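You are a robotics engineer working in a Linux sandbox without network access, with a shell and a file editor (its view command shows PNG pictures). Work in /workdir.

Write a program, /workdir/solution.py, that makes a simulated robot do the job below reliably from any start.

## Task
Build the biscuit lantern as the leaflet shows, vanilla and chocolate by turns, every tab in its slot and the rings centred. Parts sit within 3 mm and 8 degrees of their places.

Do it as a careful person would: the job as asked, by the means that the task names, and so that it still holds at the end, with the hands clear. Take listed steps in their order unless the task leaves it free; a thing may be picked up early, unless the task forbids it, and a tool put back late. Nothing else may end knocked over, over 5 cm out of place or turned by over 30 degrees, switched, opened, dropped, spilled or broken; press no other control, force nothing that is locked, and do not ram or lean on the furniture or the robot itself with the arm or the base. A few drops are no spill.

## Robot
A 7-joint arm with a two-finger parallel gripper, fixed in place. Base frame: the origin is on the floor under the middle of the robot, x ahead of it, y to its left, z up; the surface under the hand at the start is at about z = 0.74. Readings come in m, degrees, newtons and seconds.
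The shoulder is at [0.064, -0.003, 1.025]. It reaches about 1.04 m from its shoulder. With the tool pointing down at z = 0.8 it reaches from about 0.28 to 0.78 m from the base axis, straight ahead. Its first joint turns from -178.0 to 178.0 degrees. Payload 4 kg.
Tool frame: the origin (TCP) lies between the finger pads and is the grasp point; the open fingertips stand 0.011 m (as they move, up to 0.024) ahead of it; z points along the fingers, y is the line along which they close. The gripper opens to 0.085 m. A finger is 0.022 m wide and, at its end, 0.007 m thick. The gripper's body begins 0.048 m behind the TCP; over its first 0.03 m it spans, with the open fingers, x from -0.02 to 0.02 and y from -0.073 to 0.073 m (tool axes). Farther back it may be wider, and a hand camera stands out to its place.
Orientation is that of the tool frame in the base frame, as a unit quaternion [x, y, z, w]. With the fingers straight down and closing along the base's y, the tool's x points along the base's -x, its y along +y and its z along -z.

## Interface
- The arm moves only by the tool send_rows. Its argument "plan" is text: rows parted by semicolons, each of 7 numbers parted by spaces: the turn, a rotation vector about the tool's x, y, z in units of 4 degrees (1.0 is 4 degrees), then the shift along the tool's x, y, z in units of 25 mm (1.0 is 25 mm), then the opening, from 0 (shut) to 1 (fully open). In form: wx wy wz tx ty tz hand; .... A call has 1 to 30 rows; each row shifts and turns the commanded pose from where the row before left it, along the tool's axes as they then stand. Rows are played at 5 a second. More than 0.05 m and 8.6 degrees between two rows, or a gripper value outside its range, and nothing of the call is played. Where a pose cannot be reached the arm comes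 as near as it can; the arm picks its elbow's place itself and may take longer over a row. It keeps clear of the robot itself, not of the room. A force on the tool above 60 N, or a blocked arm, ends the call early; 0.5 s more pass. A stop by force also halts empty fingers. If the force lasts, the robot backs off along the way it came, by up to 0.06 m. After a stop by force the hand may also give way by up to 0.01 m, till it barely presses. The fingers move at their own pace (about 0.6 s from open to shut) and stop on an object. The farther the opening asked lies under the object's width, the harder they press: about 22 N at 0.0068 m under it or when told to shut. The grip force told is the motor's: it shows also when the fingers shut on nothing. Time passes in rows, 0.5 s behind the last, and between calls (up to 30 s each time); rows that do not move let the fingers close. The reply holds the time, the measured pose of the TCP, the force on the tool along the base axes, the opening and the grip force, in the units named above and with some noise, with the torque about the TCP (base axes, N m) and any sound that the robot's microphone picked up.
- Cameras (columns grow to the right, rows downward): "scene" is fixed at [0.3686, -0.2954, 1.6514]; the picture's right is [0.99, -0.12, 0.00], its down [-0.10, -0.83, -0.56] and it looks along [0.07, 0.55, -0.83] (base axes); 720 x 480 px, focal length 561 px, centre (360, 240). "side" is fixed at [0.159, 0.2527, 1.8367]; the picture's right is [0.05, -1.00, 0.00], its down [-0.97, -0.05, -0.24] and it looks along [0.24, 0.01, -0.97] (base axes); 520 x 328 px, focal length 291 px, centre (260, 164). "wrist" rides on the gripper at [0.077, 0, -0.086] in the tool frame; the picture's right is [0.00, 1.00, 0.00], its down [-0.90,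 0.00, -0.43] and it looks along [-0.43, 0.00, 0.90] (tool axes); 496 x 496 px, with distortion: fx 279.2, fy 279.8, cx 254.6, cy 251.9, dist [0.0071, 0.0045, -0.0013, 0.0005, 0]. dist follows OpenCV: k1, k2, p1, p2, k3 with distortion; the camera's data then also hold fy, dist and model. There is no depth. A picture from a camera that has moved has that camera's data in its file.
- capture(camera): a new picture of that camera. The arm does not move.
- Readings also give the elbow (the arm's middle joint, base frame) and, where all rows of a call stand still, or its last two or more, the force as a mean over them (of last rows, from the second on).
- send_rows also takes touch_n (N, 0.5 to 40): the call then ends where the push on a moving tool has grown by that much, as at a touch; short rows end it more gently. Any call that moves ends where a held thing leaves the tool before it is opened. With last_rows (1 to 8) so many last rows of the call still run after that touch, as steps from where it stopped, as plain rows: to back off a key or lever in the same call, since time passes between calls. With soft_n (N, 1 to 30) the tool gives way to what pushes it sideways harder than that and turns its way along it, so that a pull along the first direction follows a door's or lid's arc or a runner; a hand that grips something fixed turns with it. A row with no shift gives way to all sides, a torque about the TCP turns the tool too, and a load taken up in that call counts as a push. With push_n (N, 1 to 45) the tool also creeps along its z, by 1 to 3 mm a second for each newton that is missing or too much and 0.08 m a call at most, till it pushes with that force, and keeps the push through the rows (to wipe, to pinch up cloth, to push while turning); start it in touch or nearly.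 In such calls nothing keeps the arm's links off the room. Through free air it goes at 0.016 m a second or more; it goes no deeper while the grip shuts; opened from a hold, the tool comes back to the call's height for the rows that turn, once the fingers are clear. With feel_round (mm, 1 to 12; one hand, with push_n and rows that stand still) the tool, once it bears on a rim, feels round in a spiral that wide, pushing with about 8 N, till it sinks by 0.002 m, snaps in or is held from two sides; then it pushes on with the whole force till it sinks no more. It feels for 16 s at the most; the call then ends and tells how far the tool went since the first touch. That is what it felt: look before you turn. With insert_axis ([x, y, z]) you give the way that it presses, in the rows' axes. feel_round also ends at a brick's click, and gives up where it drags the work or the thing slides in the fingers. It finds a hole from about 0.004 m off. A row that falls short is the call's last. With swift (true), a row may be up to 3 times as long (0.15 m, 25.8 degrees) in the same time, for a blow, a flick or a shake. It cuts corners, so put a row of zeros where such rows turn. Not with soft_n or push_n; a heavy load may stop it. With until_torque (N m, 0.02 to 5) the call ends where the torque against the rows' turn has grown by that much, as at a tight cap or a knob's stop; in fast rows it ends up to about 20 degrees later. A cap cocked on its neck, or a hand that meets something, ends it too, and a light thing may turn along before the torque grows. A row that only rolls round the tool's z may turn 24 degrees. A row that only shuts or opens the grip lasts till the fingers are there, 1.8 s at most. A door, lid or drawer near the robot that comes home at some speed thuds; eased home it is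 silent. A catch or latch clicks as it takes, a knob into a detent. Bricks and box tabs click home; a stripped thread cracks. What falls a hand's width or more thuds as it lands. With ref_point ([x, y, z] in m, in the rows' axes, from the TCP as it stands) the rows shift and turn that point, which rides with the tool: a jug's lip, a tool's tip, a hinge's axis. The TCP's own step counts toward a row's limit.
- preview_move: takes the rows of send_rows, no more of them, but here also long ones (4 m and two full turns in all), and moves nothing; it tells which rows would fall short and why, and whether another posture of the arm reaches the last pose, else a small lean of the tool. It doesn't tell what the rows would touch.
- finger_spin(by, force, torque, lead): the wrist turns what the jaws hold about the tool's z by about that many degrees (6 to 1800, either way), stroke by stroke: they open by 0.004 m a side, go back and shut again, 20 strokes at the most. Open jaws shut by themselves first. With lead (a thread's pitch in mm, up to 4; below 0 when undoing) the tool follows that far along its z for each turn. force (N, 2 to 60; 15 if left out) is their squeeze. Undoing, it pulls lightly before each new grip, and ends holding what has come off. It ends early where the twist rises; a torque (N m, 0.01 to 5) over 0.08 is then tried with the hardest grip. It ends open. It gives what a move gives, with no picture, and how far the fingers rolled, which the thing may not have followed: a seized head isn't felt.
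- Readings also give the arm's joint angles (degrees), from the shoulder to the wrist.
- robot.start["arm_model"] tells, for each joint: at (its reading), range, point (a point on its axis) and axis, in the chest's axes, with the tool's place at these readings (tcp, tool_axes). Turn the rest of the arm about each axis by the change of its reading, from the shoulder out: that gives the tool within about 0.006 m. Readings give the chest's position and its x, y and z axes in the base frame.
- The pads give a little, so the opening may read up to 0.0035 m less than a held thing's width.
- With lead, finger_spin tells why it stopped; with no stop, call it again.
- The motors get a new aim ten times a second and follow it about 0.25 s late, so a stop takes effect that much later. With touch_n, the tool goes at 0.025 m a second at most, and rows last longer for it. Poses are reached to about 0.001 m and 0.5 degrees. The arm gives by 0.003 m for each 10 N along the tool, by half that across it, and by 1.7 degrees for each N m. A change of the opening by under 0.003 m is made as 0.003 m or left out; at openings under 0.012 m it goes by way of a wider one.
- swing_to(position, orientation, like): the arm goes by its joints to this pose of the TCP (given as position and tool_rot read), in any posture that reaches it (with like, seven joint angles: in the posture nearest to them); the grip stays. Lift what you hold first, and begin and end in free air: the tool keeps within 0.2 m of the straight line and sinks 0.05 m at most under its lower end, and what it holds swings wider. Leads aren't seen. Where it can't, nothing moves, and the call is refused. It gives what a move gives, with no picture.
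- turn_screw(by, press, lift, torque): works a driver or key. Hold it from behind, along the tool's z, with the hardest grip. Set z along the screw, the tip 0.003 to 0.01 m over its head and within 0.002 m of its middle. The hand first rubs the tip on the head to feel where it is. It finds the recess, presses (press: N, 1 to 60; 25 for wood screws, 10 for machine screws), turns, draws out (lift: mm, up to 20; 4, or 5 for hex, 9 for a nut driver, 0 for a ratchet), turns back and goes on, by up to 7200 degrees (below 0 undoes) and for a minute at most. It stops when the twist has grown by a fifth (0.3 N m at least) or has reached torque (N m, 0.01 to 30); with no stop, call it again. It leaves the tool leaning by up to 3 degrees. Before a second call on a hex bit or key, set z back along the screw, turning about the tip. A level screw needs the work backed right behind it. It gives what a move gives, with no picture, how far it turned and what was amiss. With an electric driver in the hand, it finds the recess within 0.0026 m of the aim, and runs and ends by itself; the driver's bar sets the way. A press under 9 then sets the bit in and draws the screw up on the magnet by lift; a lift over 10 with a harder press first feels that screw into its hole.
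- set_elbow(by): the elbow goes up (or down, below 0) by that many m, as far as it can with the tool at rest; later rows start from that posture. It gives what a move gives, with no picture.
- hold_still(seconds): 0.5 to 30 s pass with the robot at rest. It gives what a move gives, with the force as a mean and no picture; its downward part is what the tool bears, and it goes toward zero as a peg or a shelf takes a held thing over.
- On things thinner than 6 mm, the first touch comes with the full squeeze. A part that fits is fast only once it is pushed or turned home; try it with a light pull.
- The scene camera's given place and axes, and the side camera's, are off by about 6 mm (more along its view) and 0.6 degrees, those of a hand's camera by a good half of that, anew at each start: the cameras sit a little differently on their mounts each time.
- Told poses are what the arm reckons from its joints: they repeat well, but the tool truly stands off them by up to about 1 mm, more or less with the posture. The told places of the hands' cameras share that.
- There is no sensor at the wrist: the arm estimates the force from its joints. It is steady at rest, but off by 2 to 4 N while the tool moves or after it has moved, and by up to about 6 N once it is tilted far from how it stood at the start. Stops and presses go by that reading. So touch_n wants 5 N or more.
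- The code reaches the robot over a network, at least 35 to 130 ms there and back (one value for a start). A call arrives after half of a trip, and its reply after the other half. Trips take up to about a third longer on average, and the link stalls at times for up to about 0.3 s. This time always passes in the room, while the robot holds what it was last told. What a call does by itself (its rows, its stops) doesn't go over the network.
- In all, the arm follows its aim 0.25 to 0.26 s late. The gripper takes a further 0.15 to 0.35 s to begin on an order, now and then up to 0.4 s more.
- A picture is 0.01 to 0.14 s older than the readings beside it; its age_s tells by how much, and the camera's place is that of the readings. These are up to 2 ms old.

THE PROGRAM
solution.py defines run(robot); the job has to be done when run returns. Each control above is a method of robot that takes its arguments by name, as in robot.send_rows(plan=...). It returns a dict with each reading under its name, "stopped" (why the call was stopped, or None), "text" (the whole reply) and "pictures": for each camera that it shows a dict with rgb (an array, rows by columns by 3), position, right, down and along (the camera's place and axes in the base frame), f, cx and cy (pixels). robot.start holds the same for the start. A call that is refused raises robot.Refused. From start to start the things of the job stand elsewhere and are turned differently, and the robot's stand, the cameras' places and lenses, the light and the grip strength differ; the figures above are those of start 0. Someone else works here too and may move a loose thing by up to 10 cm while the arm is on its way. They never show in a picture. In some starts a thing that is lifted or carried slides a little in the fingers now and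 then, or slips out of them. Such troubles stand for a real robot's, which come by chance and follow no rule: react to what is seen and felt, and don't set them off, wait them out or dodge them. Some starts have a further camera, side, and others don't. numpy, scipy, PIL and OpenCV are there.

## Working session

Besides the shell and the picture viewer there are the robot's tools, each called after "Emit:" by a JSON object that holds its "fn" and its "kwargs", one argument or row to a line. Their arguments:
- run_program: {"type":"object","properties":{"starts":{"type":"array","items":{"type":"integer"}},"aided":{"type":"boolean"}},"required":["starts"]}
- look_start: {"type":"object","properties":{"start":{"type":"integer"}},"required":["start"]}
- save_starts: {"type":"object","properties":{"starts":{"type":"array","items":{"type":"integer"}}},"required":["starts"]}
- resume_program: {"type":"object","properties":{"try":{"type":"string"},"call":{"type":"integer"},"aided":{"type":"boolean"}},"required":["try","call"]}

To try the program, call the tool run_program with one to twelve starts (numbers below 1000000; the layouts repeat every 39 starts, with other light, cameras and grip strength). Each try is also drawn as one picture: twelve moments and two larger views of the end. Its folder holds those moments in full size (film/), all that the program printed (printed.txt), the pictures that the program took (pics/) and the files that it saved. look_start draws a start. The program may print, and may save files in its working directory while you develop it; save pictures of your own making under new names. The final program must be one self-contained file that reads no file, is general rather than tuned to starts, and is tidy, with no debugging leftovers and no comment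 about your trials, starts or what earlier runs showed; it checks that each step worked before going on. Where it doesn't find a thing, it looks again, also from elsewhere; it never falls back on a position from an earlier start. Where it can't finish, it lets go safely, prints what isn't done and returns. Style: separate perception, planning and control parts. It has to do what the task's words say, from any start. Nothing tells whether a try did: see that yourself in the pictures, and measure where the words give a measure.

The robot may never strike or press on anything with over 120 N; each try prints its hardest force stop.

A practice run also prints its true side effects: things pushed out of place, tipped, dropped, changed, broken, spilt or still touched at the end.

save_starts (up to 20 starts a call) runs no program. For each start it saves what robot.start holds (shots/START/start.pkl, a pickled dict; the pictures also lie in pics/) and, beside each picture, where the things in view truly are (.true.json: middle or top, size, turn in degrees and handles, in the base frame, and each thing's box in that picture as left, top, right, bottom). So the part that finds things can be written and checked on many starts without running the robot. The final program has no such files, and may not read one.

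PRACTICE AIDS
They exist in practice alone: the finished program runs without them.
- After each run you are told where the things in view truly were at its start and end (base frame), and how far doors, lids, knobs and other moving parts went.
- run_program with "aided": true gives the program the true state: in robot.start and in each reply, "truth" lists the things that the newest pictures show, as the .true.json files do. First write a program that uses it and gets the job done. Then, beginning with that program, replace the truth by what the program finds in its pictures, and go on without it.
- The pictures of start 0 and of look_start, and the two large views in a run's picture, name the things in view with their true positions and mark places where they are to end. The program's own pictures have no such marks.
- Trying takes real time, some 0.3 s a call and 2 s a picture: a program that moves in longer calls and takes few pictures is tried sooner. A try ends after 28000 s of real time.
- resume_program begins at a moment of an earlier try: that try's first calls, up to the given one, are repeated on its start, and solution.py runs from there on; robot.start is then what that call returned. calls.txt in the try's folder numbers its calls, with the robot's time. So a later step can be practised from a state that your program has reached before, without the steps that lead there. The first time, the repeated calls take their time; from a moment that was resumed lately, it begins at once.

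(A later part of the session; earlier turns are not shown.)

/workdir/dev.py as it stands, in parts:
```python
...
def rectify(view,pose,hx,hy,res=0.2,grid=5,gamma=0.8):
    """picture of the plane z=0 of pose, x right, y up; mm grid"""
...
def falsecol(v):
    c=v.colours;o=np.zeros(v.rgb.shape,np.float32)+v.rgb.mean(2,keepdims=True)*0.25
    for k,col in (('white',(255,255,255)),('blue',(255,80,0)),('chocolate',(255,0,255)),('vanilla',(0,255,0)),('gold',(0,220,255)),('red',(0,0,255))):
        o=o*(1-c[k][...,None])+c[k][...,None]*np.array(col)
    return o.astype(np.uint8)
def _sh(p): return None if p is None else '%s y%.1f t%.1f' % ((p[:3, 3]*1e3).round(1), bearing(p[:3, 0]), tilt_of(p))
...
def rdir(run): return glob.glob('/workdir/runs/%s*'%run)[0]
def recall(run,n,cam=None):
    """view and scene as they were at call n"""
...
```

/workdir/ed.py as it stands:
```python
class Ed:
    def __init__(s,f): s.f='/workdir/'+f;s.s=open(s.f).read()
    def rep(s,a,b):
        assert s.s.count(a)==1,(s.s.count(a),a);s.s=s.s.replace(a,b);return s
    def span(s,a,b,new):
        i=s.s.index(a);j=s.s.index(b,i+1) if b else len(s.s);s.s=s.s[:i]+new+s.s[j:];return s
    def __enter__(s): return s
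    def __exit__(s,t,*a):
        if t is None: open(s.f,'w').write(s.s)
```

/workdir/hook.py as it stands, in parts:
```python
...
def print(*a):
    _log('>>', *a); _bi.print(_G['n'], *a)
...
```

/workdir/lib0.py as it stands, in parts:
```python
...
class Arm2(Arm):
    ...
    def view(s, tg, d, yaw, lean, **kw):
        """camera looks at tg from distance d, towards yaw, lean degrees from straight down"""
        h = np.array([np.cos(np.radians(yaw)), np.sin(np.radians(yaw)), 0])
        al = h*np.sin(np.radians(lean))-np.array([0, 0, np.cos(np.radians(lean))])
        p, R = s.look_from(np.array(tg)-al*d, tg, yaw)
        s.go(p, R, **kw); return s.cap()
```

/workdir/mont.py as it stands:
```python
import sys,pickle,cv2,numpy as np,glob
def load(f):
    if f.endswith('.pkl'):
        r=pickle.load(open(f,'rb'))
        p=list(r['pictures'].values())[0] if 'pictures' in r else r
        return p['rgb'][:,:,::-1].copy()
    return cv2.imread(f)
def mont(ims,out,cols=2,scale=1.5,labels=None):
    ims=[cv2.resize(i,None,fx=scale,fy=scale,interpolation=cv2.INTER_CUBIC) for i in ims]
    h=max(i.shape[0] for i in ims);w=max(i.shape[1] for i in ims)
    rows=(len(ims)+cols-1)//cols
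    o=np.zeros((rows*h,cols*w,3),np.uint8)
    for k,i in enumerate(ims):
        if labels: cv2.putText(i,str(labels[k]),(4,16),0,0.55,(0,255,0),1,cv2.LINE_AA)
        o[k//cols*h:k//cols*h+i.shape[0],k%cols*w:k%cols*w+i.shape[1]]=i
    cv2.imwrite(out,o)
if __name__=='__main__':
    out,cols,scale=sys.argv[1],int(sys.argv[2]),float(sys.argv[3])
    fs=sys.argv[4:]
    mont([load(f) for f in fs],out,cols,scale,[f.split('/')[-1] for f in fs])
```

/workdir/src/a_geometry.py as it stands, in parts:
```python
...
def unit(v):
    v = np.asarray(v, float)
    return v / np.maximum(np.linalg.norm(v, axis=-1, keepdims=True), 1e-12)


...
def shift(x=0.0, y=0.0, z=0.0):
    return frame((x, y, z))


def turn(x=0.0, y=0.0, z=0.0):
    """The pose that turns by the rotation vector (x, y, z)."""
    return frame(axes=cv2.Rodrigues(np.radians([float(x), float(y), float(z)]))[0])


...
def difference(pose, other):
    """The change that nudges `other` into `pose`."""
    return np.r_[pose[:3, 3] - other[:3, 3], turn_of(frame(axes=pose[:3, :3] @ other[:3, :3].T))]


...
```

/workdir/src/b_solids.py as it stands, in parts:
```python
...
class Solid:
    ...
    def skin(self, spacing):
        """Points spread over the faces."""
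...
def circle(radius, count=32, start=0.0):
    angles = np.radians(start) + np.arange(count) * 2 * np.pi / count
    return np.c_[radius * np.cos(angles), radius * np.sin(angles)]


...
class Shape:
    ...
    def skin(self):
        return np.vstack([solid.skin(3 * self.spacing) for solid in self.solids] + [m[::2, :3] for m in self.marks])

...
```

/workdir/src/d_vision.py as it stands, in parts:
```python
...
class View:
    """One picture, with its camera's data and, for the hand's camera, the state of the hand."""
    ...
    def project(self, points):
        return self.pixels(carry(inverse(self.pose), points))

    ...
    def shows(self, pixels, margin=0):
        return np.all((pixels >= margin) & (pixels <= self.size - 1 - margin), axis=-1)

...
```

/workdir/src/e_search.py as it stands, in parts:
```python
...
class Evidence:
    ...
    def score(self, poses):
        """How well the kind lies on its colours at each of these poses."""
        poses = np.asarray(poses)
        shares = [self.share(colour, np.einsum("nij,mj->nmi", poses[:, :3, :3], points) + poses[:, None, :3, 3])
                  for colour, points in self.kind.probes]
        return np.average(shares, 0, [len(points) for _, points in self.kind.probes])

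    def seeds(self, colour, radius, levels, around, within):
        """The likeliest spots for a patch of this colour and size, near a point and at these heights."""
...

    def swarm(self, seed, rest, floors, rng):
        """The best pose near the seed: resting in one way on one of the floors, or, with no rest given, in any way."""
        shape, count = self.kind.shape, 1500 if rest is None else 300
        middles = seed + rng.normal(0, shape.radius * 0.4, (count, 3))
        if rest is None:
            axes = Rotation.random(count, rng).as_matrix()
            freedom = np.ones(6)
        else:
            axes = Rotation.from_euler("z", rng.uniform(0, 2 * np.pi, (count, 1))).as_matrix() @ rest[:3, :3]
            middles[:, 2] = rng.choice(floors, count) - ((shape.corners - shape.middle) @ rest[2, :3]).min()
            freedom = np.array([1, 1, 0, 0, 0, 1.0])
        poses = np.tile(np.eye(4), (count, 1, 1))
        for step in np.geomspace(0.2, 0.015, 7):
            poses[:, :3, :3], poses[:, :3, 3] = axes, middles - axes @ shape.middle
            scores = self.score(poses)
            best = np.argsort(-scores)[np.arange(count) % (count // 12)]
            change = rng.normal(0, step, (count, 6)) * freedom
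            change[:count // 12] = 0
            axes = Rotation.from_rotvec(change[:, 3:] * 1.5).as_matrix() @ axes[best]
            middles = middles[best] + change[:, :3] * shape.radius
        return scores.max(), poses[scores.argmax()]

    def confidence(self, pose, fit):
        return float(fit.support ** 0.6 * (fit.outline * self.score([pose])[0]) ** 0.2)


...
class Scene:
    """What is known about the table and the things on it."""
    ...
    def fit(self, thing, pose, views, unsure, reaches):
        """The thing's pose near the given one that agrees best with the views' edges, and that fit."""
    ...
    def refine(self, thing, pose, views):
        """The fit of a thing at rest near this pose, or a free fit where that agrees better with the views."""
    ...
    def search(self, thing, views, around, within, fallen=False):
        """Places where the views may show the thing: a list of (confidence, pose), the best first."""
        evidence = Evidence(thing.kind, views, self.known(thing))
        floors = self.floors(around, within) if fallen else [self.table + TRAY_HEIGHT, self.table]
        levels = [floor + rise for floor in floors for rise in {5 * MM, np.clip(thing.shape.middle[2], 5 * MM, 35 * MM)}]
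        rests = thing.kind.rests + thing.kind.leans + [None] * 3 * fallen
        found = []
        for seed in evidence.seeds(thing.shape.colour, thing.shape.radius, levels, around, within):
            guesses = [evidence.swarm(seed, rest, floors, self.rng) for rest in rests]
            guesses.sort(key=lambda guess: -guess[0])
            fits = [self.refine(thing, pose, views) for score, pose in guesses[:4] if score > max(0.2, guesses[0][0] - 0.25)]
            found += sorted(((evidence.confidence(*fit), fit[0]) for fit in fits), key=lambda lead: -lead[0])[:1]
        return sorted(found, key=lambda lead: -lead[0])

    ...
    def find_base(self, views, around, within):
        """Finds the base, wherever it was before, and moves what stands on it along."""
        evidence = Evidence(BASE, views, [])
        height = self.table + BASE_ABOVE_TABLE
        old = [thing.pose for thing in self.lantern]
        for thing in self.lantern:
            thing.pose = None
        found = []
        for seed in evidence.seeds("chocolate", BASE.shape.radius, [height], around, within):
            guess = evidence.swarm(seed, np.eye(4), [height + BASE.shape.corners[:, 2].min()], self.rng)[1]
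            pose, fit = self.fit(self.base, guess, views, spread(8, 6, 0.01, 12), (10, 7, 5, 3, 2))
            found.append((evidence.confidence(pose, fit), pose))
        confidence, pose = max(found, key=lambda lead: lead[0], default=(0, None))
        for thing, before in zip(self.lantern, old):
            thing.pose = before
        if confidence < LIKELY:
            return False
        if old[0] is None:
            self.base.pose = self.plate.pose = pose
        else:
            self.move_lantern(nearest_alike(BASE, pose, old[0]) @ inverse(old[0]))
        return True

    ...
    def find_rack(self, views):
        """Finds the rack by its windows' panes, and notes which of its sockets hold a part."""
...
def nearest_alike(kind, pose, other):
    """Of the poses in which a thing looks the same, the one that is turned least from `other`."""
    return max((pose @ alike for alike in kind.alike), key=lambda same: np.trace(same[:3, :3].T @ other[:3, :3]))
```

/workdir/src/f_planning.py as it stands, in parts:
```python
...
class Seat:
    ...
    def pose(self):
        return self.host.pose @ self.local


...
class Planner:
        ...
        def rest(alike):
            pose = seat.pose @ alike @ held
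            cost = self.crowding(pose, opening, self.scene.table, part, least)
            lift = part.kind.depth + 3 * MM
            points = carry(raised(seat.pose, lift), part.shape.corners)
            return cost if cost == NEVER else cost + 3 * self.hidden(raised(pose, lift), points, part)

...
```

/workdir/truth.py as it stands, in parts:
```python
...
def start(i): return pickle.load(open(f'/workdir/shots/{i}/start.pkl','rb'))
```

View /workdir/shots/26/pics/000_scene.png

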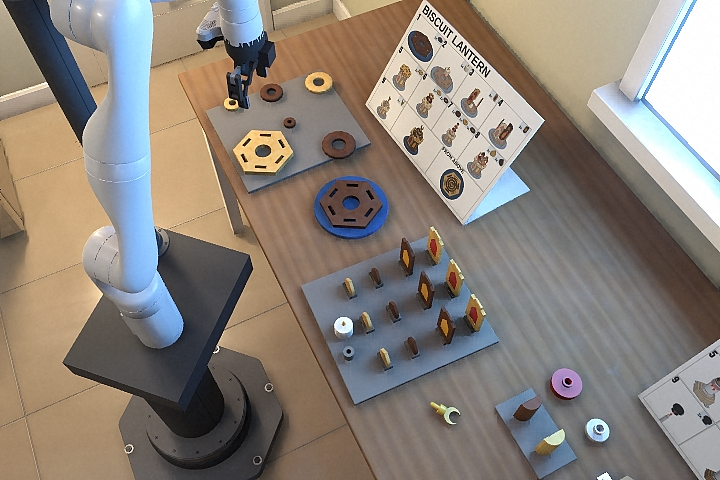

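```bash
cd /workdir && cat > /tmp/e.py <<'E'
import json,glob,collections,numpy as np
names=collections.Counter()
for n in range(39):
    T={}
    for f in glob.glob('shots/%d/pics/*.true.json'%n):
        j=json.load(open(f)); j=j['things'] if isinstance(j,dict) else j
        for t in j: T[t['name']]=t
    for k in T: names[k]+=1
    if n==26:
        for t in T.values(): print({k:v for k,v in t.items() if k!='box'})
print(names)
E
python3 - < /tmp/e.py | cut -c1-1500
```

```text
{'name': 'vanilla window biscuit', 'centre': [0.658, 0.206, 0.799], 'size': [0.048, 0.007, 0.097], 'yaw': -47.0, 'tilt': 0, 'foot_top_z': [0.751, 0.848]}
{'name': 'chocolate leaf biscuit', 'centre': [0.559, 0.114, 0.775], 'size': [0.034, 0.007, 0.041], 'yaw': -47.0, 'tilt': 0, 'foot_top_z': [0.755, 0.796]}
{'name': 'chocolate window biscuit', 'centre': [0.611, 0.161, 0.799], 'size': [0.048, 0.007, 0.097], 'yaw': -47.0, 'tilt': 0, 'foot_top_z': [0.751, 0.848]}
{'name': 'vanilla leaf biscuit', 'centre': [0.515, 0.073, 0.775], 'size': [0.034, 0.007, 0.041], 'yaw': -47.0, 'tilt': 0, 'foot_top_z': [0.755, 0.796]}
{'name': 'battery candle', 'centre': [0.418, 0.108, 0.774], 'size': [0.037, 0.037, 0.048], 'yaw': -121.0, 'tilt': 0, 'foot_top_z': [0.75, 0.798]}
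{'name': 'roof biscuit', 'centre': [0.088, 0.476, 0.757], 'size': [0.143, 0.124, 0.014], 'yaw': -44.0, 'tilt': 0, 'foot_top_z': [0.75, 0.764]}
{'name': 'largest ring biscuit', 'centre': [0.249, 0.557, 0.755], 'size': [0.082, 0.082, 0.011], 'yaw': 89.0, 'tilt': 0, 'foot_top_z': [0.75, 0.761]}
{'name': 'large ring biscuit', 'centre': [0.133, 0.733, 0.755], 'size': [0.071, 0.071, 0.011], 'yaw': 102.0, 'tilt': 0, 'foot_top_z': [0.75, 0.761]}
Counter({'vanilla window biscuit': 39, 'chocolate leaf biscuit': 39, 'chocolate window biscuit': 39, 'vanilla leaf biscuit': 39, 'battery candle': 39, 'roof biscuit': 39, 'largest ring biscuit': 39, 'large ring biscuit': 39})
```

```bash
cd /workdir && export OMP_NUM_THREADS=1 && cat > /tmp/e.py <<'E'
from dev import *
import json
ims=[];lab=[]
for n in (0,3,5,8,11,14,17,20,25,26,29,33):
    st=pickle.load(open('shots/%d/start.pkl'%n,'rb'))
    T={}
    for f in glob.glob('shots/%d/pics/*.true.json'%n):
        j=json.load(open(f)); j=j['things'] if isinstance(j,dict) else j
        for t in j: T[t['name']]=t
    v=View(st['pictures']['scene'])
    S=Scene();S.find_base([v],np.array([.06,0,0]),.8);ok=S.find_rack([v])
    if not ok: print(n,'no rack');continue
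    P=S.rack.pose@shift(0.05,0.05,0.005)
    im=rectify(v,P,620,330,res=2.4,grid=0)
    for x in range(-500,700,100):
        for y in range(-200,400,100):
            cv2.circle(im,(int((x-50+620)/2.4),int((330-(y-50))/2.4)),1,(0,255,0),-1)
    ims.append(im);lab.append(str(n))
mont(ims,'v/a.png',3,1,lab)
E
python3 - < /tmp/e.py
```

```text
(no output)
```

View /workdir/v/a.png

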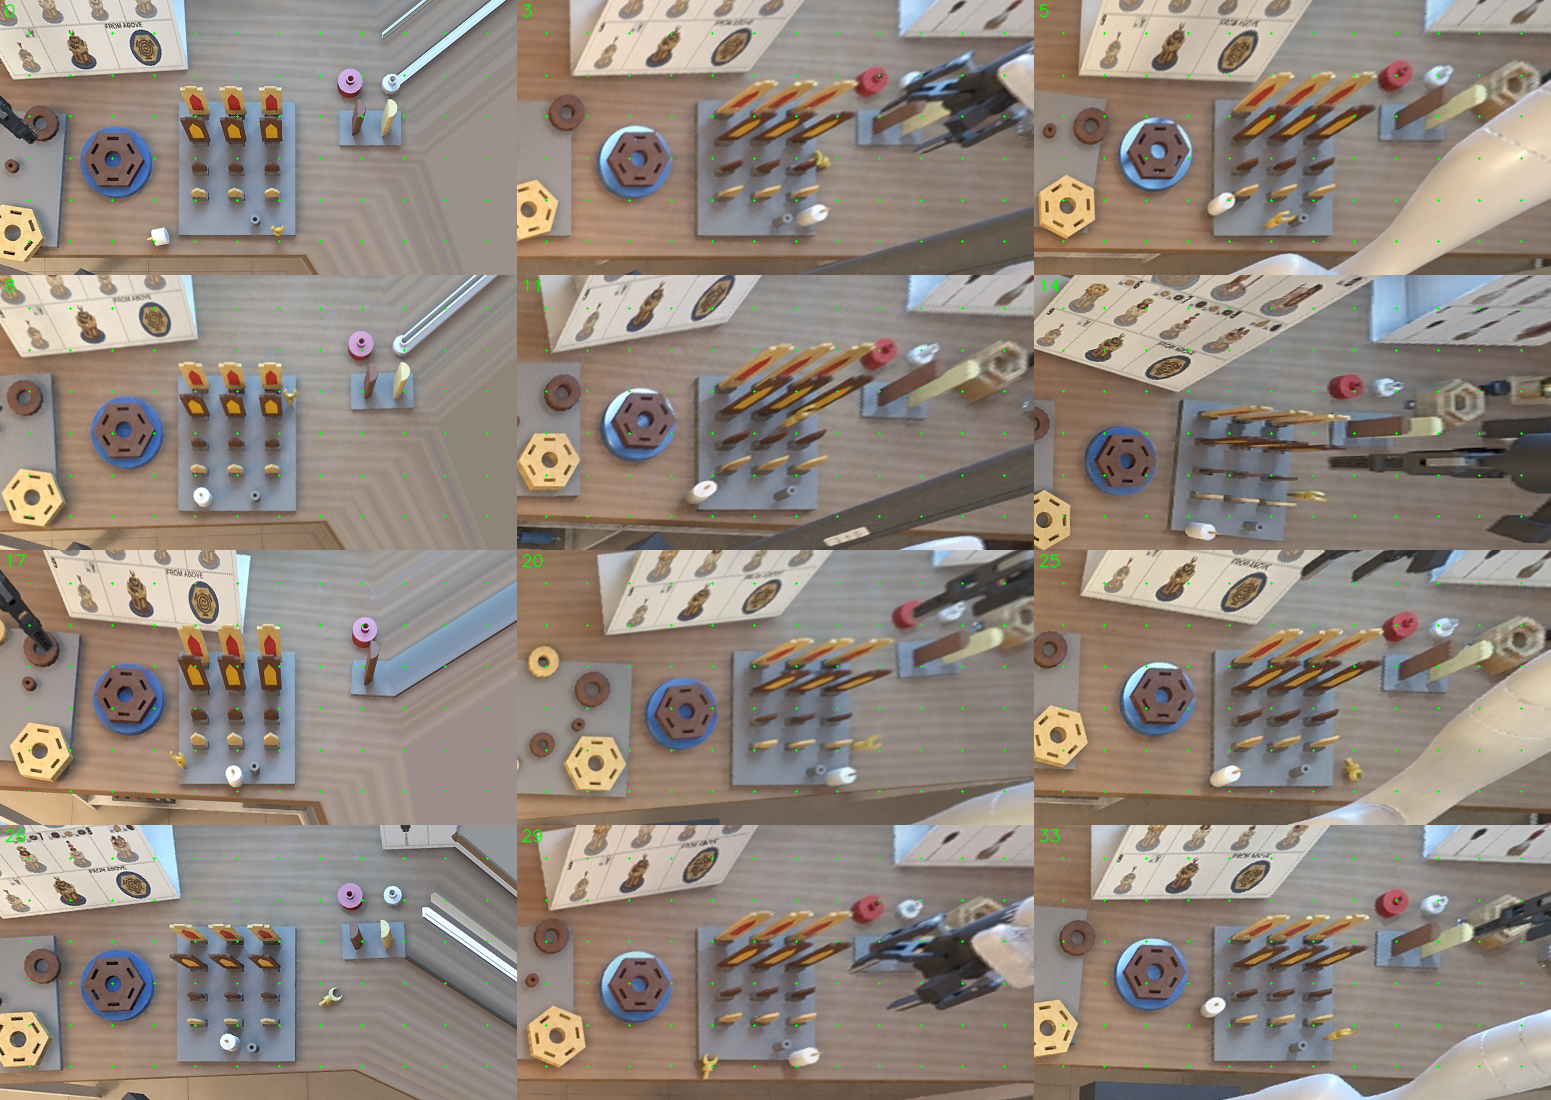

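```bash
cd /workdir && grep -h " seated" runs/018_start{0,3,29,26}/log.txt | awk '{n=$4" "$5; if($4=="candle"||$4=="roof"||$4=="finial"){n=$4; s=$6}else s=$7; split(s,a,"/"); L[n]=L[n]" "a[1]} END{for(k in L) print k":"L[k]}'; grep -h " seated" runs/018_start*/log.txt | grep False | cut -c1-150; sed -n '/STEP 19/,$p' runs/018_start3/log.txt | cut -c1-170 | head -50
```

```text
finial: 0.79 0.81 0.83 0.82 0.86 0.81
vanilla window: 0.92 0.94 0.92 0.94 0.87 0.93 0.90 0.88 0.92 0.86 0.84 0.88 0.95 0.91 0.94 0.94 0.88 0.94 0.85 0.82 0.88 0.81 0.68 0.86
largest ring: 0.83 0.64 0.76 0.68 0.83 0.78 0.74
smallest ring: 0.79 0.97 0.81 0.84 0.84 0.97 0.69 0.80 0.77
middle ring: 0.83 0.96 0.96 0.98 0.88 0.94 0.74
chocolate window: 0.75 0.82 0.85 0.92 0.88 0.88 0.71 0.77 0.65 0.83 0.76 0.81 0.75 0.81 0.83 0.93 0.79 0.86 0.79 0.61 0.79 0.82 0.63 0.84
chocolate leaf: 0.86 0.83 0.88 0.89 0.87 0.90 0.83 0.82 0.82 0.84 0.80 0.85 0.89 0.85 0.87 0.89 0.90 0.93 0.82 0.79 0.79
small ring: 0.99 0.96 0.78 0.93 0.67 0.97 0.91 0.78 0.77
candle: 0.77 0.74 0.77 0.83 0.79 0.72 0.76 0.83
vanilla leaf: 0.88 0.84 0.81 0.89 0.87 0.90 0.88 0.81 0.84 0.76 0.78 0.81 0.87 0.86 0.81 0.88 0.88 0.90 0.86 0.78 0.81
large ring: 0.74 0.86 0.98 0.94 0.80 0.90 0.88
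roof: 0.92 0.91 0.92 0.89
678 1221  seated smallest ring False 0.86/0.95 0.87/0.96 [0.4 2.0 0.1 0.0 -0.0 0.0] T[ 1.6 -1.7 32.9] y-0 t0
679 1221  seated smallest ring False 0.39/0.98 0.39/0.97 False 
684 1231  seated smallest ring False 0.73/0.75 0.80/0.83 [0.4 2.1 0.1 0.0 0.0 -0.4] T[ 1.9 -1.8 33.1] y-1 t0
809 1250  seated finial False 0.76/0.73 0.80/0.78 [2.1 0.2 0.0 -0.0 -0.0 0.0] T?
814 1260  seated finial False 0.54/0.50 0.81/0.82 [1.4 0.3 6.2 -1.0 2.2 0.1] T?
884 1364  seated small ring False 0.39/0.39 0.39/0.36 False 
324  575  seated small ring False 0.91/0.90 0.95/0.95 [1.5 -2.1 -0.2 0.0 0.0 -0.5] T[-4.  -0.6 22.6] y0 t0
329  586  seated small ring False 0.78/0.79 0.80/0.76 [1.7 -2.0 0.1 0.0 0.0 -1.0] T[-4.3 -0.5 22.6] y-0 t0
376  674  seated smallest ring False 0.69/0.69 0.92/0.93 [0.7 1.9 -1.2 3.2 -1.4 -1.2] T[-0.5 -3.  32.9] y-1 t0
381  685  seated smallest ring False 0.80/0.81 0.83/0.84 [1.1 2.6 0.0 0.0 0.0 -1.6] T[-0.3 -3.4 33.8] y-1 t0
507  845 ==== STEP 19 finial
507  845 CHOOSE finial [648.1  83.6 748.2] y-150.3 t76.2 w32 cost 8.5 lean 36/40 [  82   46   54 -121] [70 14 88 18] DETOUR 18.7s
508  865  route [(1.019), (0.849)] 0.3s
511  878  track True 0.84/0.84 0.84/0.85 [(0.81, 0.84)] [0.9 -0.4 -0.2 -0.5 -0.7 2.5] T?
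513  879  track True 0.80/0.80 0.77/0.78 [(0.76, 0.77)] [-0.4 1.2 0.6 0.2 0.2 0.1] T?
514  881  settle [-0.3 -0.5 -0.1 0.1 -0.1 0.1]
515  884  feel True [-0.5 -0.1 -0.3 0.0 -0.0 -0.1]
516  885  shut 0.0>32.0/31.8
517  887    load 32.0/32.1
517  887  route [(0.914), (0.854)] 0.2s
520  896  held 0.79/0.80 [0.6 -0.7 0.4 1.0 0.2 -0.1] dent 0.3 0.7s T?
520  896  follow True 0.93/0.93 [-0.1 0.5 0.5 -0.0 -0.0 0.0] T?
522  900  feel True left 18.7
523  900  held 0.81/0.83 [0.5 -0.6 0.5 0.7 0.1 -0.1] dent 0.3 0.7s T?
523  900  follow True 0.91/0.90 [0.0 0.4 0.2 0.0 -0.0 0.0] T?
525  903  settle [0.2 0.3 0.4 0.2 0.3 0.4]
526  906  feel True left -1.2
527  906  held 0.87/0.85 [0.2 -0.1 0.7 0.1 -0.0 0.1] dent 0.5 0.0s T?
529  909 CHOOSE finial [466.9  64.  771.8] y135.5 t0.7 w6 cost 0.0 lean 1/0 [112   0  34 -54] [86  0 65 79]  0.1s
532  915  track True 0.85/0.87 0.84/0.83 0.83/0.83 0.84/0.84 [(0.79, 0.84)] [-0.2 -0.4 1.1 0.1 -0.7 -0.1] T?
534  916  track True 0.82/0.80 0.78/0.76 0.78/0.76 0.79/0.76 [(0.7, 0.79)] [0.0 0.3 -0.3 -0.0 0.0 0.1] T?
535  917  settle [0.2 0.0 -0.1 0.1 -0.0 -0.0]
536  920  feel True [0.2 0.2 0.3 0.1 -0.0 0.0]
537  921  shut 0.0>6.0/31.0
538  923  route [(1.025), (0.995)] 0.2s
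541  932  held 0.78/0.86 [-2.0 -0.3 5.1 -0.5 1.0 1.0] dent -0.3 0.8s T?
541  932  follow True 0.78/0.80 [-0.1 -0.1 -0.3 -0.0 0.0 -0.1] T[-0.7 -1.2 33.1] y0 t0
543  934  held 0.83/0.87 [-0.3 0.7 -0.2 -0.1 0.0 -0.0] dent -0.3 0.7s T?
543  934  follow True 0.77/0.80 [0.3 0.4 0.1 -0.0 0.0 -0.0] T[-0.2 -1.1 33.1] y0 t0
545  937  feel True left 18.9
546  937  held 0.82/0.88 [0.1 0.4 0.2 -0.1 0.1 0.2] dent -0.3 0.7s T?
546  937  follow True 0.77/0.79 [-0.1 -0.3 -0.2 -0.0 0.0 0.0] T[-0.5 -1.3 33. ] y0 t0
547  939  settle [-0.2 -0.4 -0.1 0.2 0.0 -0.2]
548  942  feel True left -0.7
549  942  held 0.80/0.88 [-0.3 -0.1 0.1 0.0 -0.0 0.2] dent -0.4 0.6s T?
552  946  follow True 0.79/0.81 [-0.6 -0.1 0.3 0.0 -0.0 -0.0] T[-1.  -0.9 33.2] y0 t0
552  946  seated finial True 0.83/0.82 0.80/0.78 [-1.9 -0.2 -0.0 -0.0 0.0 0.9] T?
557  959  follow True 0.83/0.86 [-0.0 0.1 0.3 -0.0 0.0 -0.0] T[-0.5  0.5 -0. ] y-30 t0
557  959  seated largest ring True 0.68/0.69 0.69/0.69 [0.2 -1.3 -0.0 0.0 0.0 0.0] T[-0.6  0.2  0.5] y0 t0
557  959  seated large ring True 0.94/0.94 0.94/0.95 [-0.5 -0.1 -0.0 0.0 0.0 0.0] T[-0.3 -0.1  0.5] y0 t0
557  959  seated middle ring True 0.98/0.98 0.99/0.99 [-0.5 0.2 -0.0 0.0 0.0 0.0] T[-0.  -0.3 11.5] y0 t0
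557  959  seated small ring True 0.93/0.93 0.94/0.94 [0.2 -0.0 0.0 0.0 0.0 0.0] T[-0.7 -0.7 22.5] y0 t0
557  959  seated smallest ring True 0.84/0.84 0.89/0.88 [0.4 -0.3 0.0 0.0 0.0 0.0] T[-1.1 -0.7 33.5] y0 t0
557  959  seated chocolate leaf True 0.84/0.82 0.86/0.86 [0.3 -0.3 -0.0 0.0 -0.0 -0.1] T[0.3 0.2 0.2] y-0 t0
557  959  seated vanilla leaf True 0.76/0.71 0.86/0.85 [0.1 0.9 1.6 -1.0 0.3 -0.7] T[-0.2  0.1  1.8] y-1 t0
557  959  seated chocolate leaf True 0.80/0.79 0.84/0.77 [-0.2 0.8 0.1 -0.0 0.0 -1.0] T[-0.2  0.7  0.4] y-1 t0
557  959  seated vanilla leaf True 0.78/0.77 0.80/0.78 [-0.1 0.7 0.1 0.0 -0.0 0.9] T[-0.1 -0.2  0.5] y1 t0
557  959  seated chocolate leaf True 0.85/0.85 0.87/0.85 [-0.5 0.1 0.1 0.0 0.0 -1.2] T[-0.5  0.1  0.6] y-0 t0
557  959  seated vanilla leaf True 0.81/0.82 0.88/0.86 [-0.8 0.2 0.3 0.0 -0.0 -0.7] T[0.2 0.3 0.7] y-1 t0
557  959  seated finial True 0.82/0.79 0.82/0.83 [-1.0 -0.1 0.2 -0.0 0.0 1.1] T?
```

```bash
cd /workdir && sed -n '/STEP 19/,$p' runs/018_start26/log.txt | cut -c1-150 | head -32; echo; sed -n '/finial slipped/,$p' runs/018_start11/log.txt | cut -c1-150 | head -40; grep "find finial" runs/018_start*/log.txt | cut -c1-170 | head -30
```

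```text
546  926 ==== STEP 19 finial
546  926 CHOOSE finial [656.3   5.6 748.6] y-143.3 t70.3 w32 cost 6.7 lean 40/30 [101  75  38  46] [120 -22  19  33]  0.8s
547  928  route [(0.99), (0.85)] 0.1s
550  933  track True 0.54/0.52 0.55/0.52 [(0.55, 0.55)] [-0.4 -2.7 -1.2 0.0 5.9 2.9] T?
552  935  track False 0.50/0.49 0.43/0.45 [(0.45, 0.43)] [0.0 0.0 0.0 0.0 0.0 0.0] T?
552  935 >> Trying again: the finial was not where it was seen.
559  963  find finial None [(0.44, 0.4), (0.45, 0.42), (0.44, 0.43)] 1.6s
584 1007  find finial [656.9   6.3 744.9] y-163.2 t54.4 [(0.43, 0.48), (0.45, 0.5), (0.45, 0.5)] 9.8s
584 1007 CHOOSE finial [656.9   6.3 744.9] y-163.2 t54.4 w6 cost 3.4 lean 30/50 [ 57  25  76 -38] [72 38 93 45]  12.6s
587 1026  track False 0.50/0.49 0.45/0.46 0.35/0.36 0.35/0.36 [(0.34, 0.35)] [0.0 0.0 0.0 0.0 0.0 0.0] T?
587 1026 >> Trying again: the finial was not where it was seen.
594 1050  find finial [638.4  16.1 750.7] y78.8 t94.9 [(0.46, 0.44), (0.64, 0.69), (0.46, 0.44)] 1.4s
594 1050 CHOOSE finial [638.4  16.1 750.7] y78.8 t94.9 w32 cost 22.6 lean 18/18 [39 -8 86 -4] [77 23 51 96] DETOUR 4.0s
597 1061  track True 0.44/0.43 0.69/0.68 0.71/0.71 0.71/0.72 [(0.73, 0.71)] [0.4 0.5 0.3 5.2 -0.7 -5.3] T?
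598 1085  swing True [   0.9   85.1  135.5    3.9   39.2 -118.1  169.3] [  -2.01   84.76 -179.96    0.    174.35  116.83  -10.48]
599 1085  track True 0.75/0.76 0.80/0.80 [(0.78, 0.8)] [-0.2 0.3 0.3 -0.2 0.0 -0.9] T?
601 1087  settle [-1.3 -0.1 0.9 1.0 1.2 -0.2]
602 1090  feel True [5.4 -0.2 9.0 0.3 -0.2 -0.2]
604 1091 >> Trying again: the fingers did not get hold of the finial.
604 1091 >> Trying again: there is no way to take the finial.
605 1093  route None 0.1s
605 1093 >> Trying again: there is no clear way for the hand.
606 1094  route None 0.1s
606 1094 >> Trying again: there is no clear way for the hand.
607 1095  route None 0.1s
607 1095 >> Trying again: there is no clear way for the hand.
608 1096  route None 0.1s
608 1096 >> Trying again: there is no clear way for the hand.
609 1097  route None 0.1s
609 1097 >> Trying again: there is no clear way for the hand.
609 1097 >> Not done: the finial could not be put in its place. Not in place: finial.
610 1099 END real 1183 cpu 133 rss 406

543  950 >> Trying again: the finial slipped out of the fingers.
550  976  find finial [547.  265.2 767.2] y-14.6 t152.9 [(0.46, 0.43), (0.59, 0.61), (0.5, 0.51)] 1.6s
550  976 >> Trying again: there is no way to take the finial.
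557  994  find finial [549.1 264.3 767.2] y166.7 t168.5 [(0.55, 0.54), (0.56, 0.53), (0.53, 0.49)] 1.5s
557  994 >> Trying again: there is no way to take the finial.
564 1012  find finial None [(0.48, 0.46), (0.5, 0.51), (0.5, 0.49)] 1.6s
589 1047  find finial None [(0.42, 0.47), (0.43, 0.47), (0.41, 0.44)] 5.9s
589 1047 >> Trying again: the finial was not found.
615 1096  find finial None [(0.42, 0.48), (0.42, 0.49), (0.42, 0.48)] 6.3s
615 1096 >> Trying again: the finial was not found.
641 1145  find finial [543.3 265.2 759. ] y172.6 t76.0 [(0.41, 0.47), (0.62, 0.77), (0.54, 0.58)] 6.8s
641 1145 CHOOSE finial [543.3 265.2 759. ] y172.6 t76.0 w6 cost 5.6 lean 26/50 [ 35 -11  95 -25] [ 94 -51  72 130]  7.3s
644 1160  track True 0.58/0.60 0.77/0.78 0.71/0.71 0.71/0.73 [(0.61, 0.71)] [-0.9 0.3 0.3 0.1 1.2 0.3] T?
646 1162  track True 0.73/0.73 0.81/0.80 [(0.68, 0.81)] [0.2 -0.1 -0.4 0.1 -0.2 0.2] T?
647 1164  settle [0.5 0.1 -0.5 -0.1 -0.0 0.0]
648 1167  feel True [-0.2 -0.6 -0.3 -0.2 0.1 0.0]
649 1168  shut 0.0>6.1/24.9
650 1170    load 6.1/25.4
650 1170  route [(1.024), (0.994)] 0.1s
653 1180  held 0.71/0.72 [-2.3 -0.2 3.7 0.5 1.4 -0.4] dent 0.5 0.8s T?
653 1180  follow True 0.98/0.98 [0.3 -0.7 0.5 -0.0 -0.0 -0.1] T[ 0.8 -0.7 33. ] y-0 t0
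655 1182  held 0.63/0.67 [-0.5 1.1 -0.0 -0.9 0.1 -0.3] dent 0.5 0.6s T?
655 1182  follow True 0.95/0.97 [-0.1 0.2 -0.1 -0.0 -0.0 0.0] T[ 0.8 -0.5 32.9] y-0 t0
657 1185  feel True left 19.4
658 1185  held 0.69/0.67 [0.2 0.3 0.1 -0.2 0.4 -0.2] dent 0.5 0.7s T?
658 1185  follow True 0.95/0.96 [-0.1 0.1 0.0 -0.0 -0.0 -0.0] T[ 0.8 -0.4 33. ] y-0 t0
660 1188  settle [-0.1 -0.3 -0.8 0.2 -0.1 -0.0]
661 1192  feel True left 0.5
662 1192  held 0.69/0.77 [2.1 1.0 -3.6 -0.2 0.0 -0.3] dent 0.0 0.6s T?
667 1198  settle [-0.1 -0.2 0.3 -0.2 0.0 0.1]
668 1202  feel True left 0.1
669 1202  held 0.70/0.76 [-0.1 -0.4 -0.3 0.4 -0.1 -0.0] dent 0.0 0.7s T?
672 1206  follow True 0.77/0.81 [-0.1 0.2 -0.0 -0.0 -0.0 -0.0] T[ 0.9 -0.2 32.9] y-0 t0
672 1206  seated finial True 0.86/0.84 0.85/0.87 [1.6 -0.8 -0.0 0.0 -0.0 -0.8] T?
673 1208  route [(1.021), (0.991)] 0.0s
678 1221  follow True 0.84/0.86 [0.2 -0.3 -0.1 -0.0 -0.0 0.0] T[ 0.4  0.1 -0.7] y30 t0
678 1221  seated largest ring True 0.85/0.83 0.86/0.82 [-0.7 0.2 0.0 0.0 0.0 0.0] T[-0.  -0.6 -0.2] y0 t0
678 1221  seated large ring True 0.93/0.92 0.92/0.90 [0.3 -0.2 -0.0 0.0 0.0 0.0] T[ 0.1 -0.  -0.2] y-0 t0
678 1221  seated middle ring True 0.92/0.92 0.93/0.92 [0.2 -0.3 -0.0 0.0 0.0 0.0] T[ 0.1  0.1 10.8] y-0 t0
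678 1221  seated small ring True 0.97/0.97 0.98/0.98 [0.4 0.3 0.0 0.0 0.0 0.0] T[ 0.4 -0.4 21.8] y-0 t0
runs/018_start0/log.txt: 36   84  find finial [554.  -66.9 766.4] y-39.8 t0.0 [(0.75, 0.8), (0.41, 0.45)] 1.9s
runs/018_start11/log.txt: 36   84  find finial [526.4 209.1 766. ] y130.4 t0.0 [(0.69, 0.78), (0.46, 0.56)] 2.3s
runs/018_start11/log.txt:550  976  find finial [547.  265.2 767.2] y-14.6 t152.9 [(0.46, 0.43), (0.59, 0.61), (0.5, 0.51)] 1.6s
runs/018_start11/log.txt:557  994  find finial [549.1 264.3 767.2] y166.7 t168.5 [(0.55, 0.54), (0.56, 0.53), (0.53, 0.49)] 1.5s
runs/018_start11/log.txt:564 1012  find finial None [(0.48, 0.46), (0.5, 0.51), (0.5, 0.49)] 1.6s
runs/018_start11/log.txt:589 1047  find finial None [(0.42, 0.47), (0.43, 0.47), (0.41, 0.44)] 5.9s
runs/018_start11/log.txt:615 1096  find finial None [(0.42, 0.48), (0.42, 0.49), (0.42, 0.48)] 6.3s
runs/018_start11/log.txt:641 1145  find finial [543.3 265.2 759. ] y172.6 t76.0 [(0.41, 0.47), (0.62, 0.77), (0.54, 0.58)] 6.8s
runs/018_start12/log.txt: 38   76  find finial [356.2 297.4 755.6] y95.2 t0.0 [(0.73, 0.77), (0.38, 0.38)] 2.2s
runs/018_start26/log.txt: 36   74  find finial [656.3   5.6 748.6] y-143.3 t70.3 [(0.45, 0.47), (0.48, 0.5), (0.47, 0.49)] 2.1s
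runs/018_start26/log.txt:559  963  find finial None [(0.44, 0.4), (0.45, 0.42), (0.44, 0.43)] 1.6s
runs/018_start26/log.txt:584 1007  find finial [656.9   6.3 744.9] y-163.2 t54.4 [(0.43, 0.48), (0.45, 0.5), (0.45, 0.5)] 9.8s
runs/018_start26/log.txt:594 1050  find finial [638.4  16.1 750.7] y78.8 t94.9 [(0.46, 0.44), (0.64, 0.69), (0.46, 0.44)] 1.4s
runs/018_start29/log.txt: 37   76  find finial [448.2  68.1 748.8] y129.3 t81.3 [(0.46, 0.5), (0.67, 0.78), (0.67, 0.78)] 3.7s
runs/018_start3/log.txt: 36   77  find finial [648.1  83.6 748.2] y-150.3 t76.2 [(0.69, 0.78), (0.69, 0.78), (0.69, 0.78)] 2.1s
```

```bash
cd /workdir && export OMP_NUM_THREADS=1 && ls runs/018_start26/v05[5-9]*.pkl runs/018_start11/v05[4-6]*.pkl | xargs -n1 basename | tr '\n' ' '; cat > /tmp/e.py <<'E'
from dev import *
ims=[];lab=[]
for run,ns,P in (('018_start26',(555,557,559),(.648,.011,.75)),('018_start11',(546,548,550),(.545,.265,.76))):
    for n in ns:
        try: v,S=recall(run,n)
        except Exception as e: print(n,e);continue
        c=v.project(np.array([P]))[0].astype(int);sl=np.s_[c[1]-50:c[1]+50,c[0]-50:c[0]+50]
        ims.append(cv2.resize(v.rgb[sl][:,:,::-1].astype(np.uint8),None,fx=2.5,fy=2.5,interpolation=cv2.INTER_CUBIC));lab.append(str(n))
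        ims.append(cv2.resize(falsecol(v)[sl],None,fx=2.5,fy=2.5));lab.append('')
mont(ims,'v/a.png',6,1,lab)
E
python3 - < /tmp/e.py
```

```text
v0546.pkl v0548.pkl v0550.pkl v0553.pkl v0555.pkl v0557.pkl v0560.pkl v0562.pkl v0564.pkl v0567.pkl v0569.pkl v0550.pkl v0552.pkl v0555.pkl v0557.pkl v0559.pkl v0562.pkl v0564.pkl v0566.pkl v0568.pkl v0570.pkl v0572.pkl v0574.pkl v0576.pkl v0578.pkl v0580.pkl v0582.pkl v0584.pkl v0587.pkl v0590.pkl v0592.pkl v0594.pkl v0597.pkl v0599.pkl 
```

View /workdir/v/a.png

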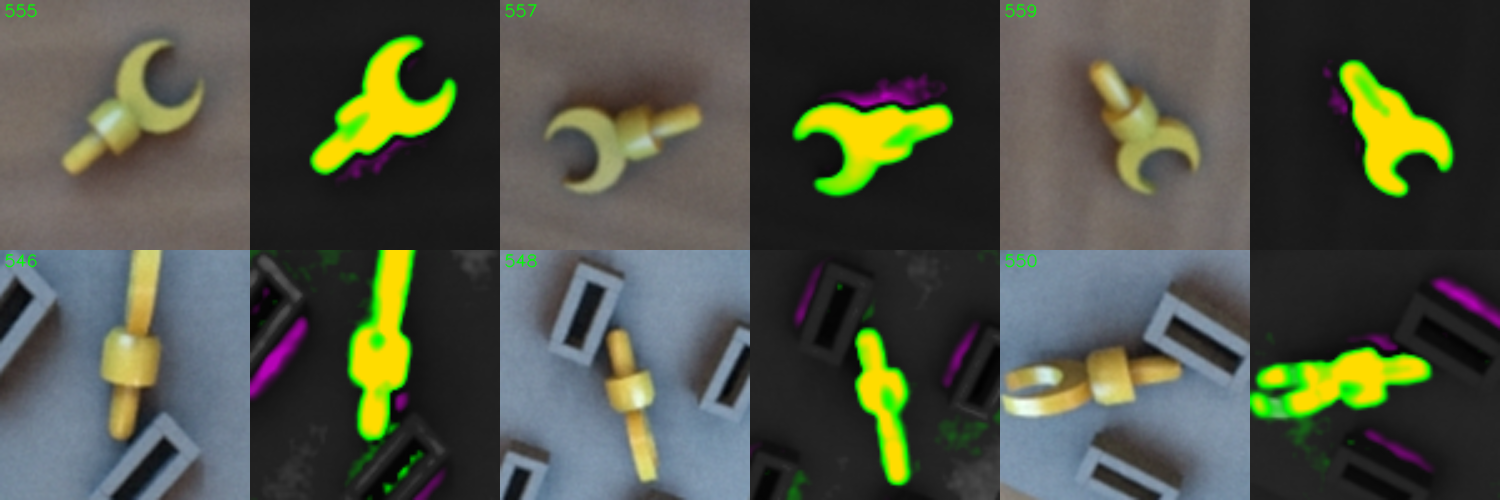

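```bash
cd /workdir && export OMP_NUM_THREADS=1 && cp -r src src_bak_018 && cat > /tmp/e.py <<'E'
from ed import Ed
with Ed('src/e_search.py') as e:
    e.span('    def swarm(self, seed, rest, floors, rng):','    def confidence(self, pose, fit):','''    def breadth(self, axes, spot):
        """How broadly the kind, turned in each of these ways, faces the cameras: 1 at its broadest."""
        thinness = np.linalg.inv(np.cov(self.kind.shape.skin.T))
        sights = unit([view.pose[:3, 3] - spot for view in self.views if view.shows(view.project(spot), -150)] or [UP]) @ axes
        return np.sqrt((sights @ thinness * sights).sum(2) / np.linalg.eigvalsh(thinness).max()).mean(1)

    def swarm(self, seed, rest, floors, rng):
        """Good poses near the seed, as (merit, pose), the best first.

        The kind rests in one way on one of the floors or, with no rest given, lies in any way. Each of many guesses climbs
        by random steps, and the worst drop out on the way.
        """
        shape, brood = self.kind.shape, 12
        if rest is None:
            axes, freedom = Rotation.random(600, rng).as_matrix(), np.ones(6)
            middles = np.tile(seed, (len(axes), 1))
        else:
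            places = list(itertools.product(range(0, 360, 20), floors))
            axes = np.array([(turn(z=yaw) @ rest)[:3, :3] for yaw, _ in places])
            middles = np.array([(*seed[:2], floor - ((shape.corners - shape.middle) @ rest[2, :3]).min()) for _, floor in places])
            freedom = np.array([1, 1, 0, 0, 0, 1.0])
        for step in np.geomspace(0.3, 0.015, 9):
            change = rng.normal(0, step, (len(axes), brood, 6)) * freedom
            change[:, 0] = 0
            turns = Rotation.from_rotvec(change[..., 3:].reshape(-1, 3) * min(1.5, 0.2 / step)).as_matrix()
            axes = turns @ np.repeat(axes, brood, 0)
            middles = (middles[:, None] + change[..., :3] * shape.radius).reshape(-1, 3)
            poses = np.tile(np.eye(4), (len(axes), 1, 1))
            poses[:, :3, :3], poses[:, :3, 3] = axes, middles - axes @ shape.middle
            merits = self.score(poses) * self.breadth(axes, seed) ** 0.2
            best = merits.reshape(-1, brood).argmax(1) + np.arange(0, len(merits), brood)
            best = best[np.argsort(-merits[best])][:max(4, int(len(best) * 0.65))]
            axes, middles = axes[best], middles[best]
        return list(zip(merits[best], poses[best]))

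''')
    e.span('        rests = thing.kind.rests + thing.kind.leans + [None] * 3 * fallen','        return sorted(found, key=lambda lead: -lead[0])','''        rests = thing.kind.rests + thing.kind.leans + [None] * fallen
        found = []
        for seed in evidence.seeds(thing.shape.colour, thing.shape.radius, levels, around, within):
            guesses = [guess for rest in rests for guess in evidence.swarm(seed, rest, floors, self.rng)]
            guesses.sort(key=lambda guess: -guess[0])
            starts = []
            for merit, pose in guesses:
                if merit > max(0.2, guesses[0][0] - 0.2) and not any(much_alike(thing.kind, pose, other) for other in starts):
                    starts.append(pose)
            fits = [self.refine(thing, pose, views) for pose in starts[:10 if fallen else 5]]
            found += sorted(((evidence.confidence(*fit), fit[0]) for fit in fits), key=lambda lead: -lead[0])[:1]
''')
    e.rep("evidence.swarm(seed, np.eye(4), [height + BASE.shape.corners[:, 2].min()], self.rng)[1]","evidence.swarm(seed, np.eye(4), [height + BASE.shape.corners[:, 2].min()], self.rng)[0][1]")
    e.rep('''key=lambda same: np.trace(same[:3, :3].T @ other[:3, :3]))
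''','''key=lambda same: np.trace(same[:3, :3].T @ other[:3, :3]))


def much_alike(kind, pose, other, apart=5 * MM, turned=14):
    """Whether a thing lies in nearly the same way at two poses."""
    pivot = shift(*kind.shape.middle)
    change = difference(nearest_alike(kind, pose, other) @ pivot, other @ pivot)
    return np.linalg.norm(change[:3]) < apart and np.linalg.norm(change[3:]) < turned
''')
E
python3 - < /tmp/e.py; cat > t_d.py <<'E'
from dev import *
from dev import _sh
import time
# python3 t_d.py run name x,y within fallen n...
def go(run,name,xy,within,fallen,ns,reps=3):
    V=[recall(run,n)[0] for n in ns];S=recall(run,ns[-1])[1]
    c=[t for t in S.parts if t.kind.name==name and t not in S.lantern];th=next((t for t in c if t.pose is None),c[0]);th.pose=None
    for k in range(reps):
        t=time.process_time();r=S.search(th,V,np.r_[xy,.76],within,fallen)
        print(run,ns[0],[(round(c,2),_sh(p)) for c,p in r[:2]],'%.1fs'%(time.process_time()-t))
    return V,S,th,r
def rng(run,a,b): return [int(f[-8:-4]) for f in sorted(glob.glob(rdir(run)+'/v*.pkl')) if a<=int(f[-8:-4])<=b]
if __name__=='__main__':
    go('018_start26','finial',(.65,.01),.2,True,(555,557,559))
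    go('018_start26','finial',(.65,.01),.2,True,(590,592,594))
    go('018_start11','finial',(.55,.26),.2,True,(546,548,550))
    go('018_start11','finial',(.55,.26),.2,True,(553,555,557))
    go('018_start11','finial',(.55,.26),.2,True,(560,562,564))
    go('018_start11','finial',(.4,.3),.65,True,rng('018_start11',566,589),1)
    go('018_start26','finial',(.4,.3),.52,False,rng('018_start26',1,25),2)
E
python3 t_d.py
```

```text
018_start26 555 [(0.73, '[638.7  16.  752.5] y79.4 t103.0')] 1.5s
018_start26 555 [(0.73, '[638.7  16.  752.5] y79.2 t102.9')] 1.4s
018_start26 555 [(0.73, '[638.7  16.  752.6] y79.3 t103.1')] 1.4s
018_start26 590 [(0.65, '[638.6  15.9 751.6] y79.3 t101.9')] 1.4s
018_start26 590 [(0.65, '[638.6  15.9 751.5] y79.2 t101.1')] 1.4s
018_start26 590 [(0.65, '[638.4  16.1 750.3] y78.8 t94.4')] 1.4s
018_start11 546 [(0.69, '[543.1 265.  757.8] y174.5 t74.8')] 1.5s
018_start11 546 [(0.68, '[543.1 265.  757.9] y174.5 t74.9')] 1.4s
018_start11 546 [(0.68, '[543.2 265.  757.8] y174.5 t74.8')] 1.4s
018_start11 553 [(0.68, '[543.5 265.  759.5] y174.4 t75.6')] 1.5s
018_start11 553 [(0.68, '[543.5 265.  759.5] y174.4 t75.7')] 1.5s
018_start11 553 [(0.68, '[543.5 265.  759.5] y174.2 t75.7')] 1.4s
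018_start11 560 [(0.72, '[543.3 265.2 757.7] y-6.4 t74.7')] 1.4s
018_start11 560 [(0.72, '[543.3 265.2 757.7] y-6.3 t74.7')] 1.3s
018_start11 560 [(0.72, '[543.3 265.2 757.7] y173.6 t74.8')] 1.4s
018_start11 567 [(0.62, '[543.4 265.1 759. ] y173.9 t75.8')] 6.3s
018_start26 7 [(0.46, '[655.7   6.1 744.7] y-142.8 t72.2')] 2.3s
018_start26 7 [(0.46, '[655.7   6.1 744.8] y-143.1 t71.9')] 2.3s
```

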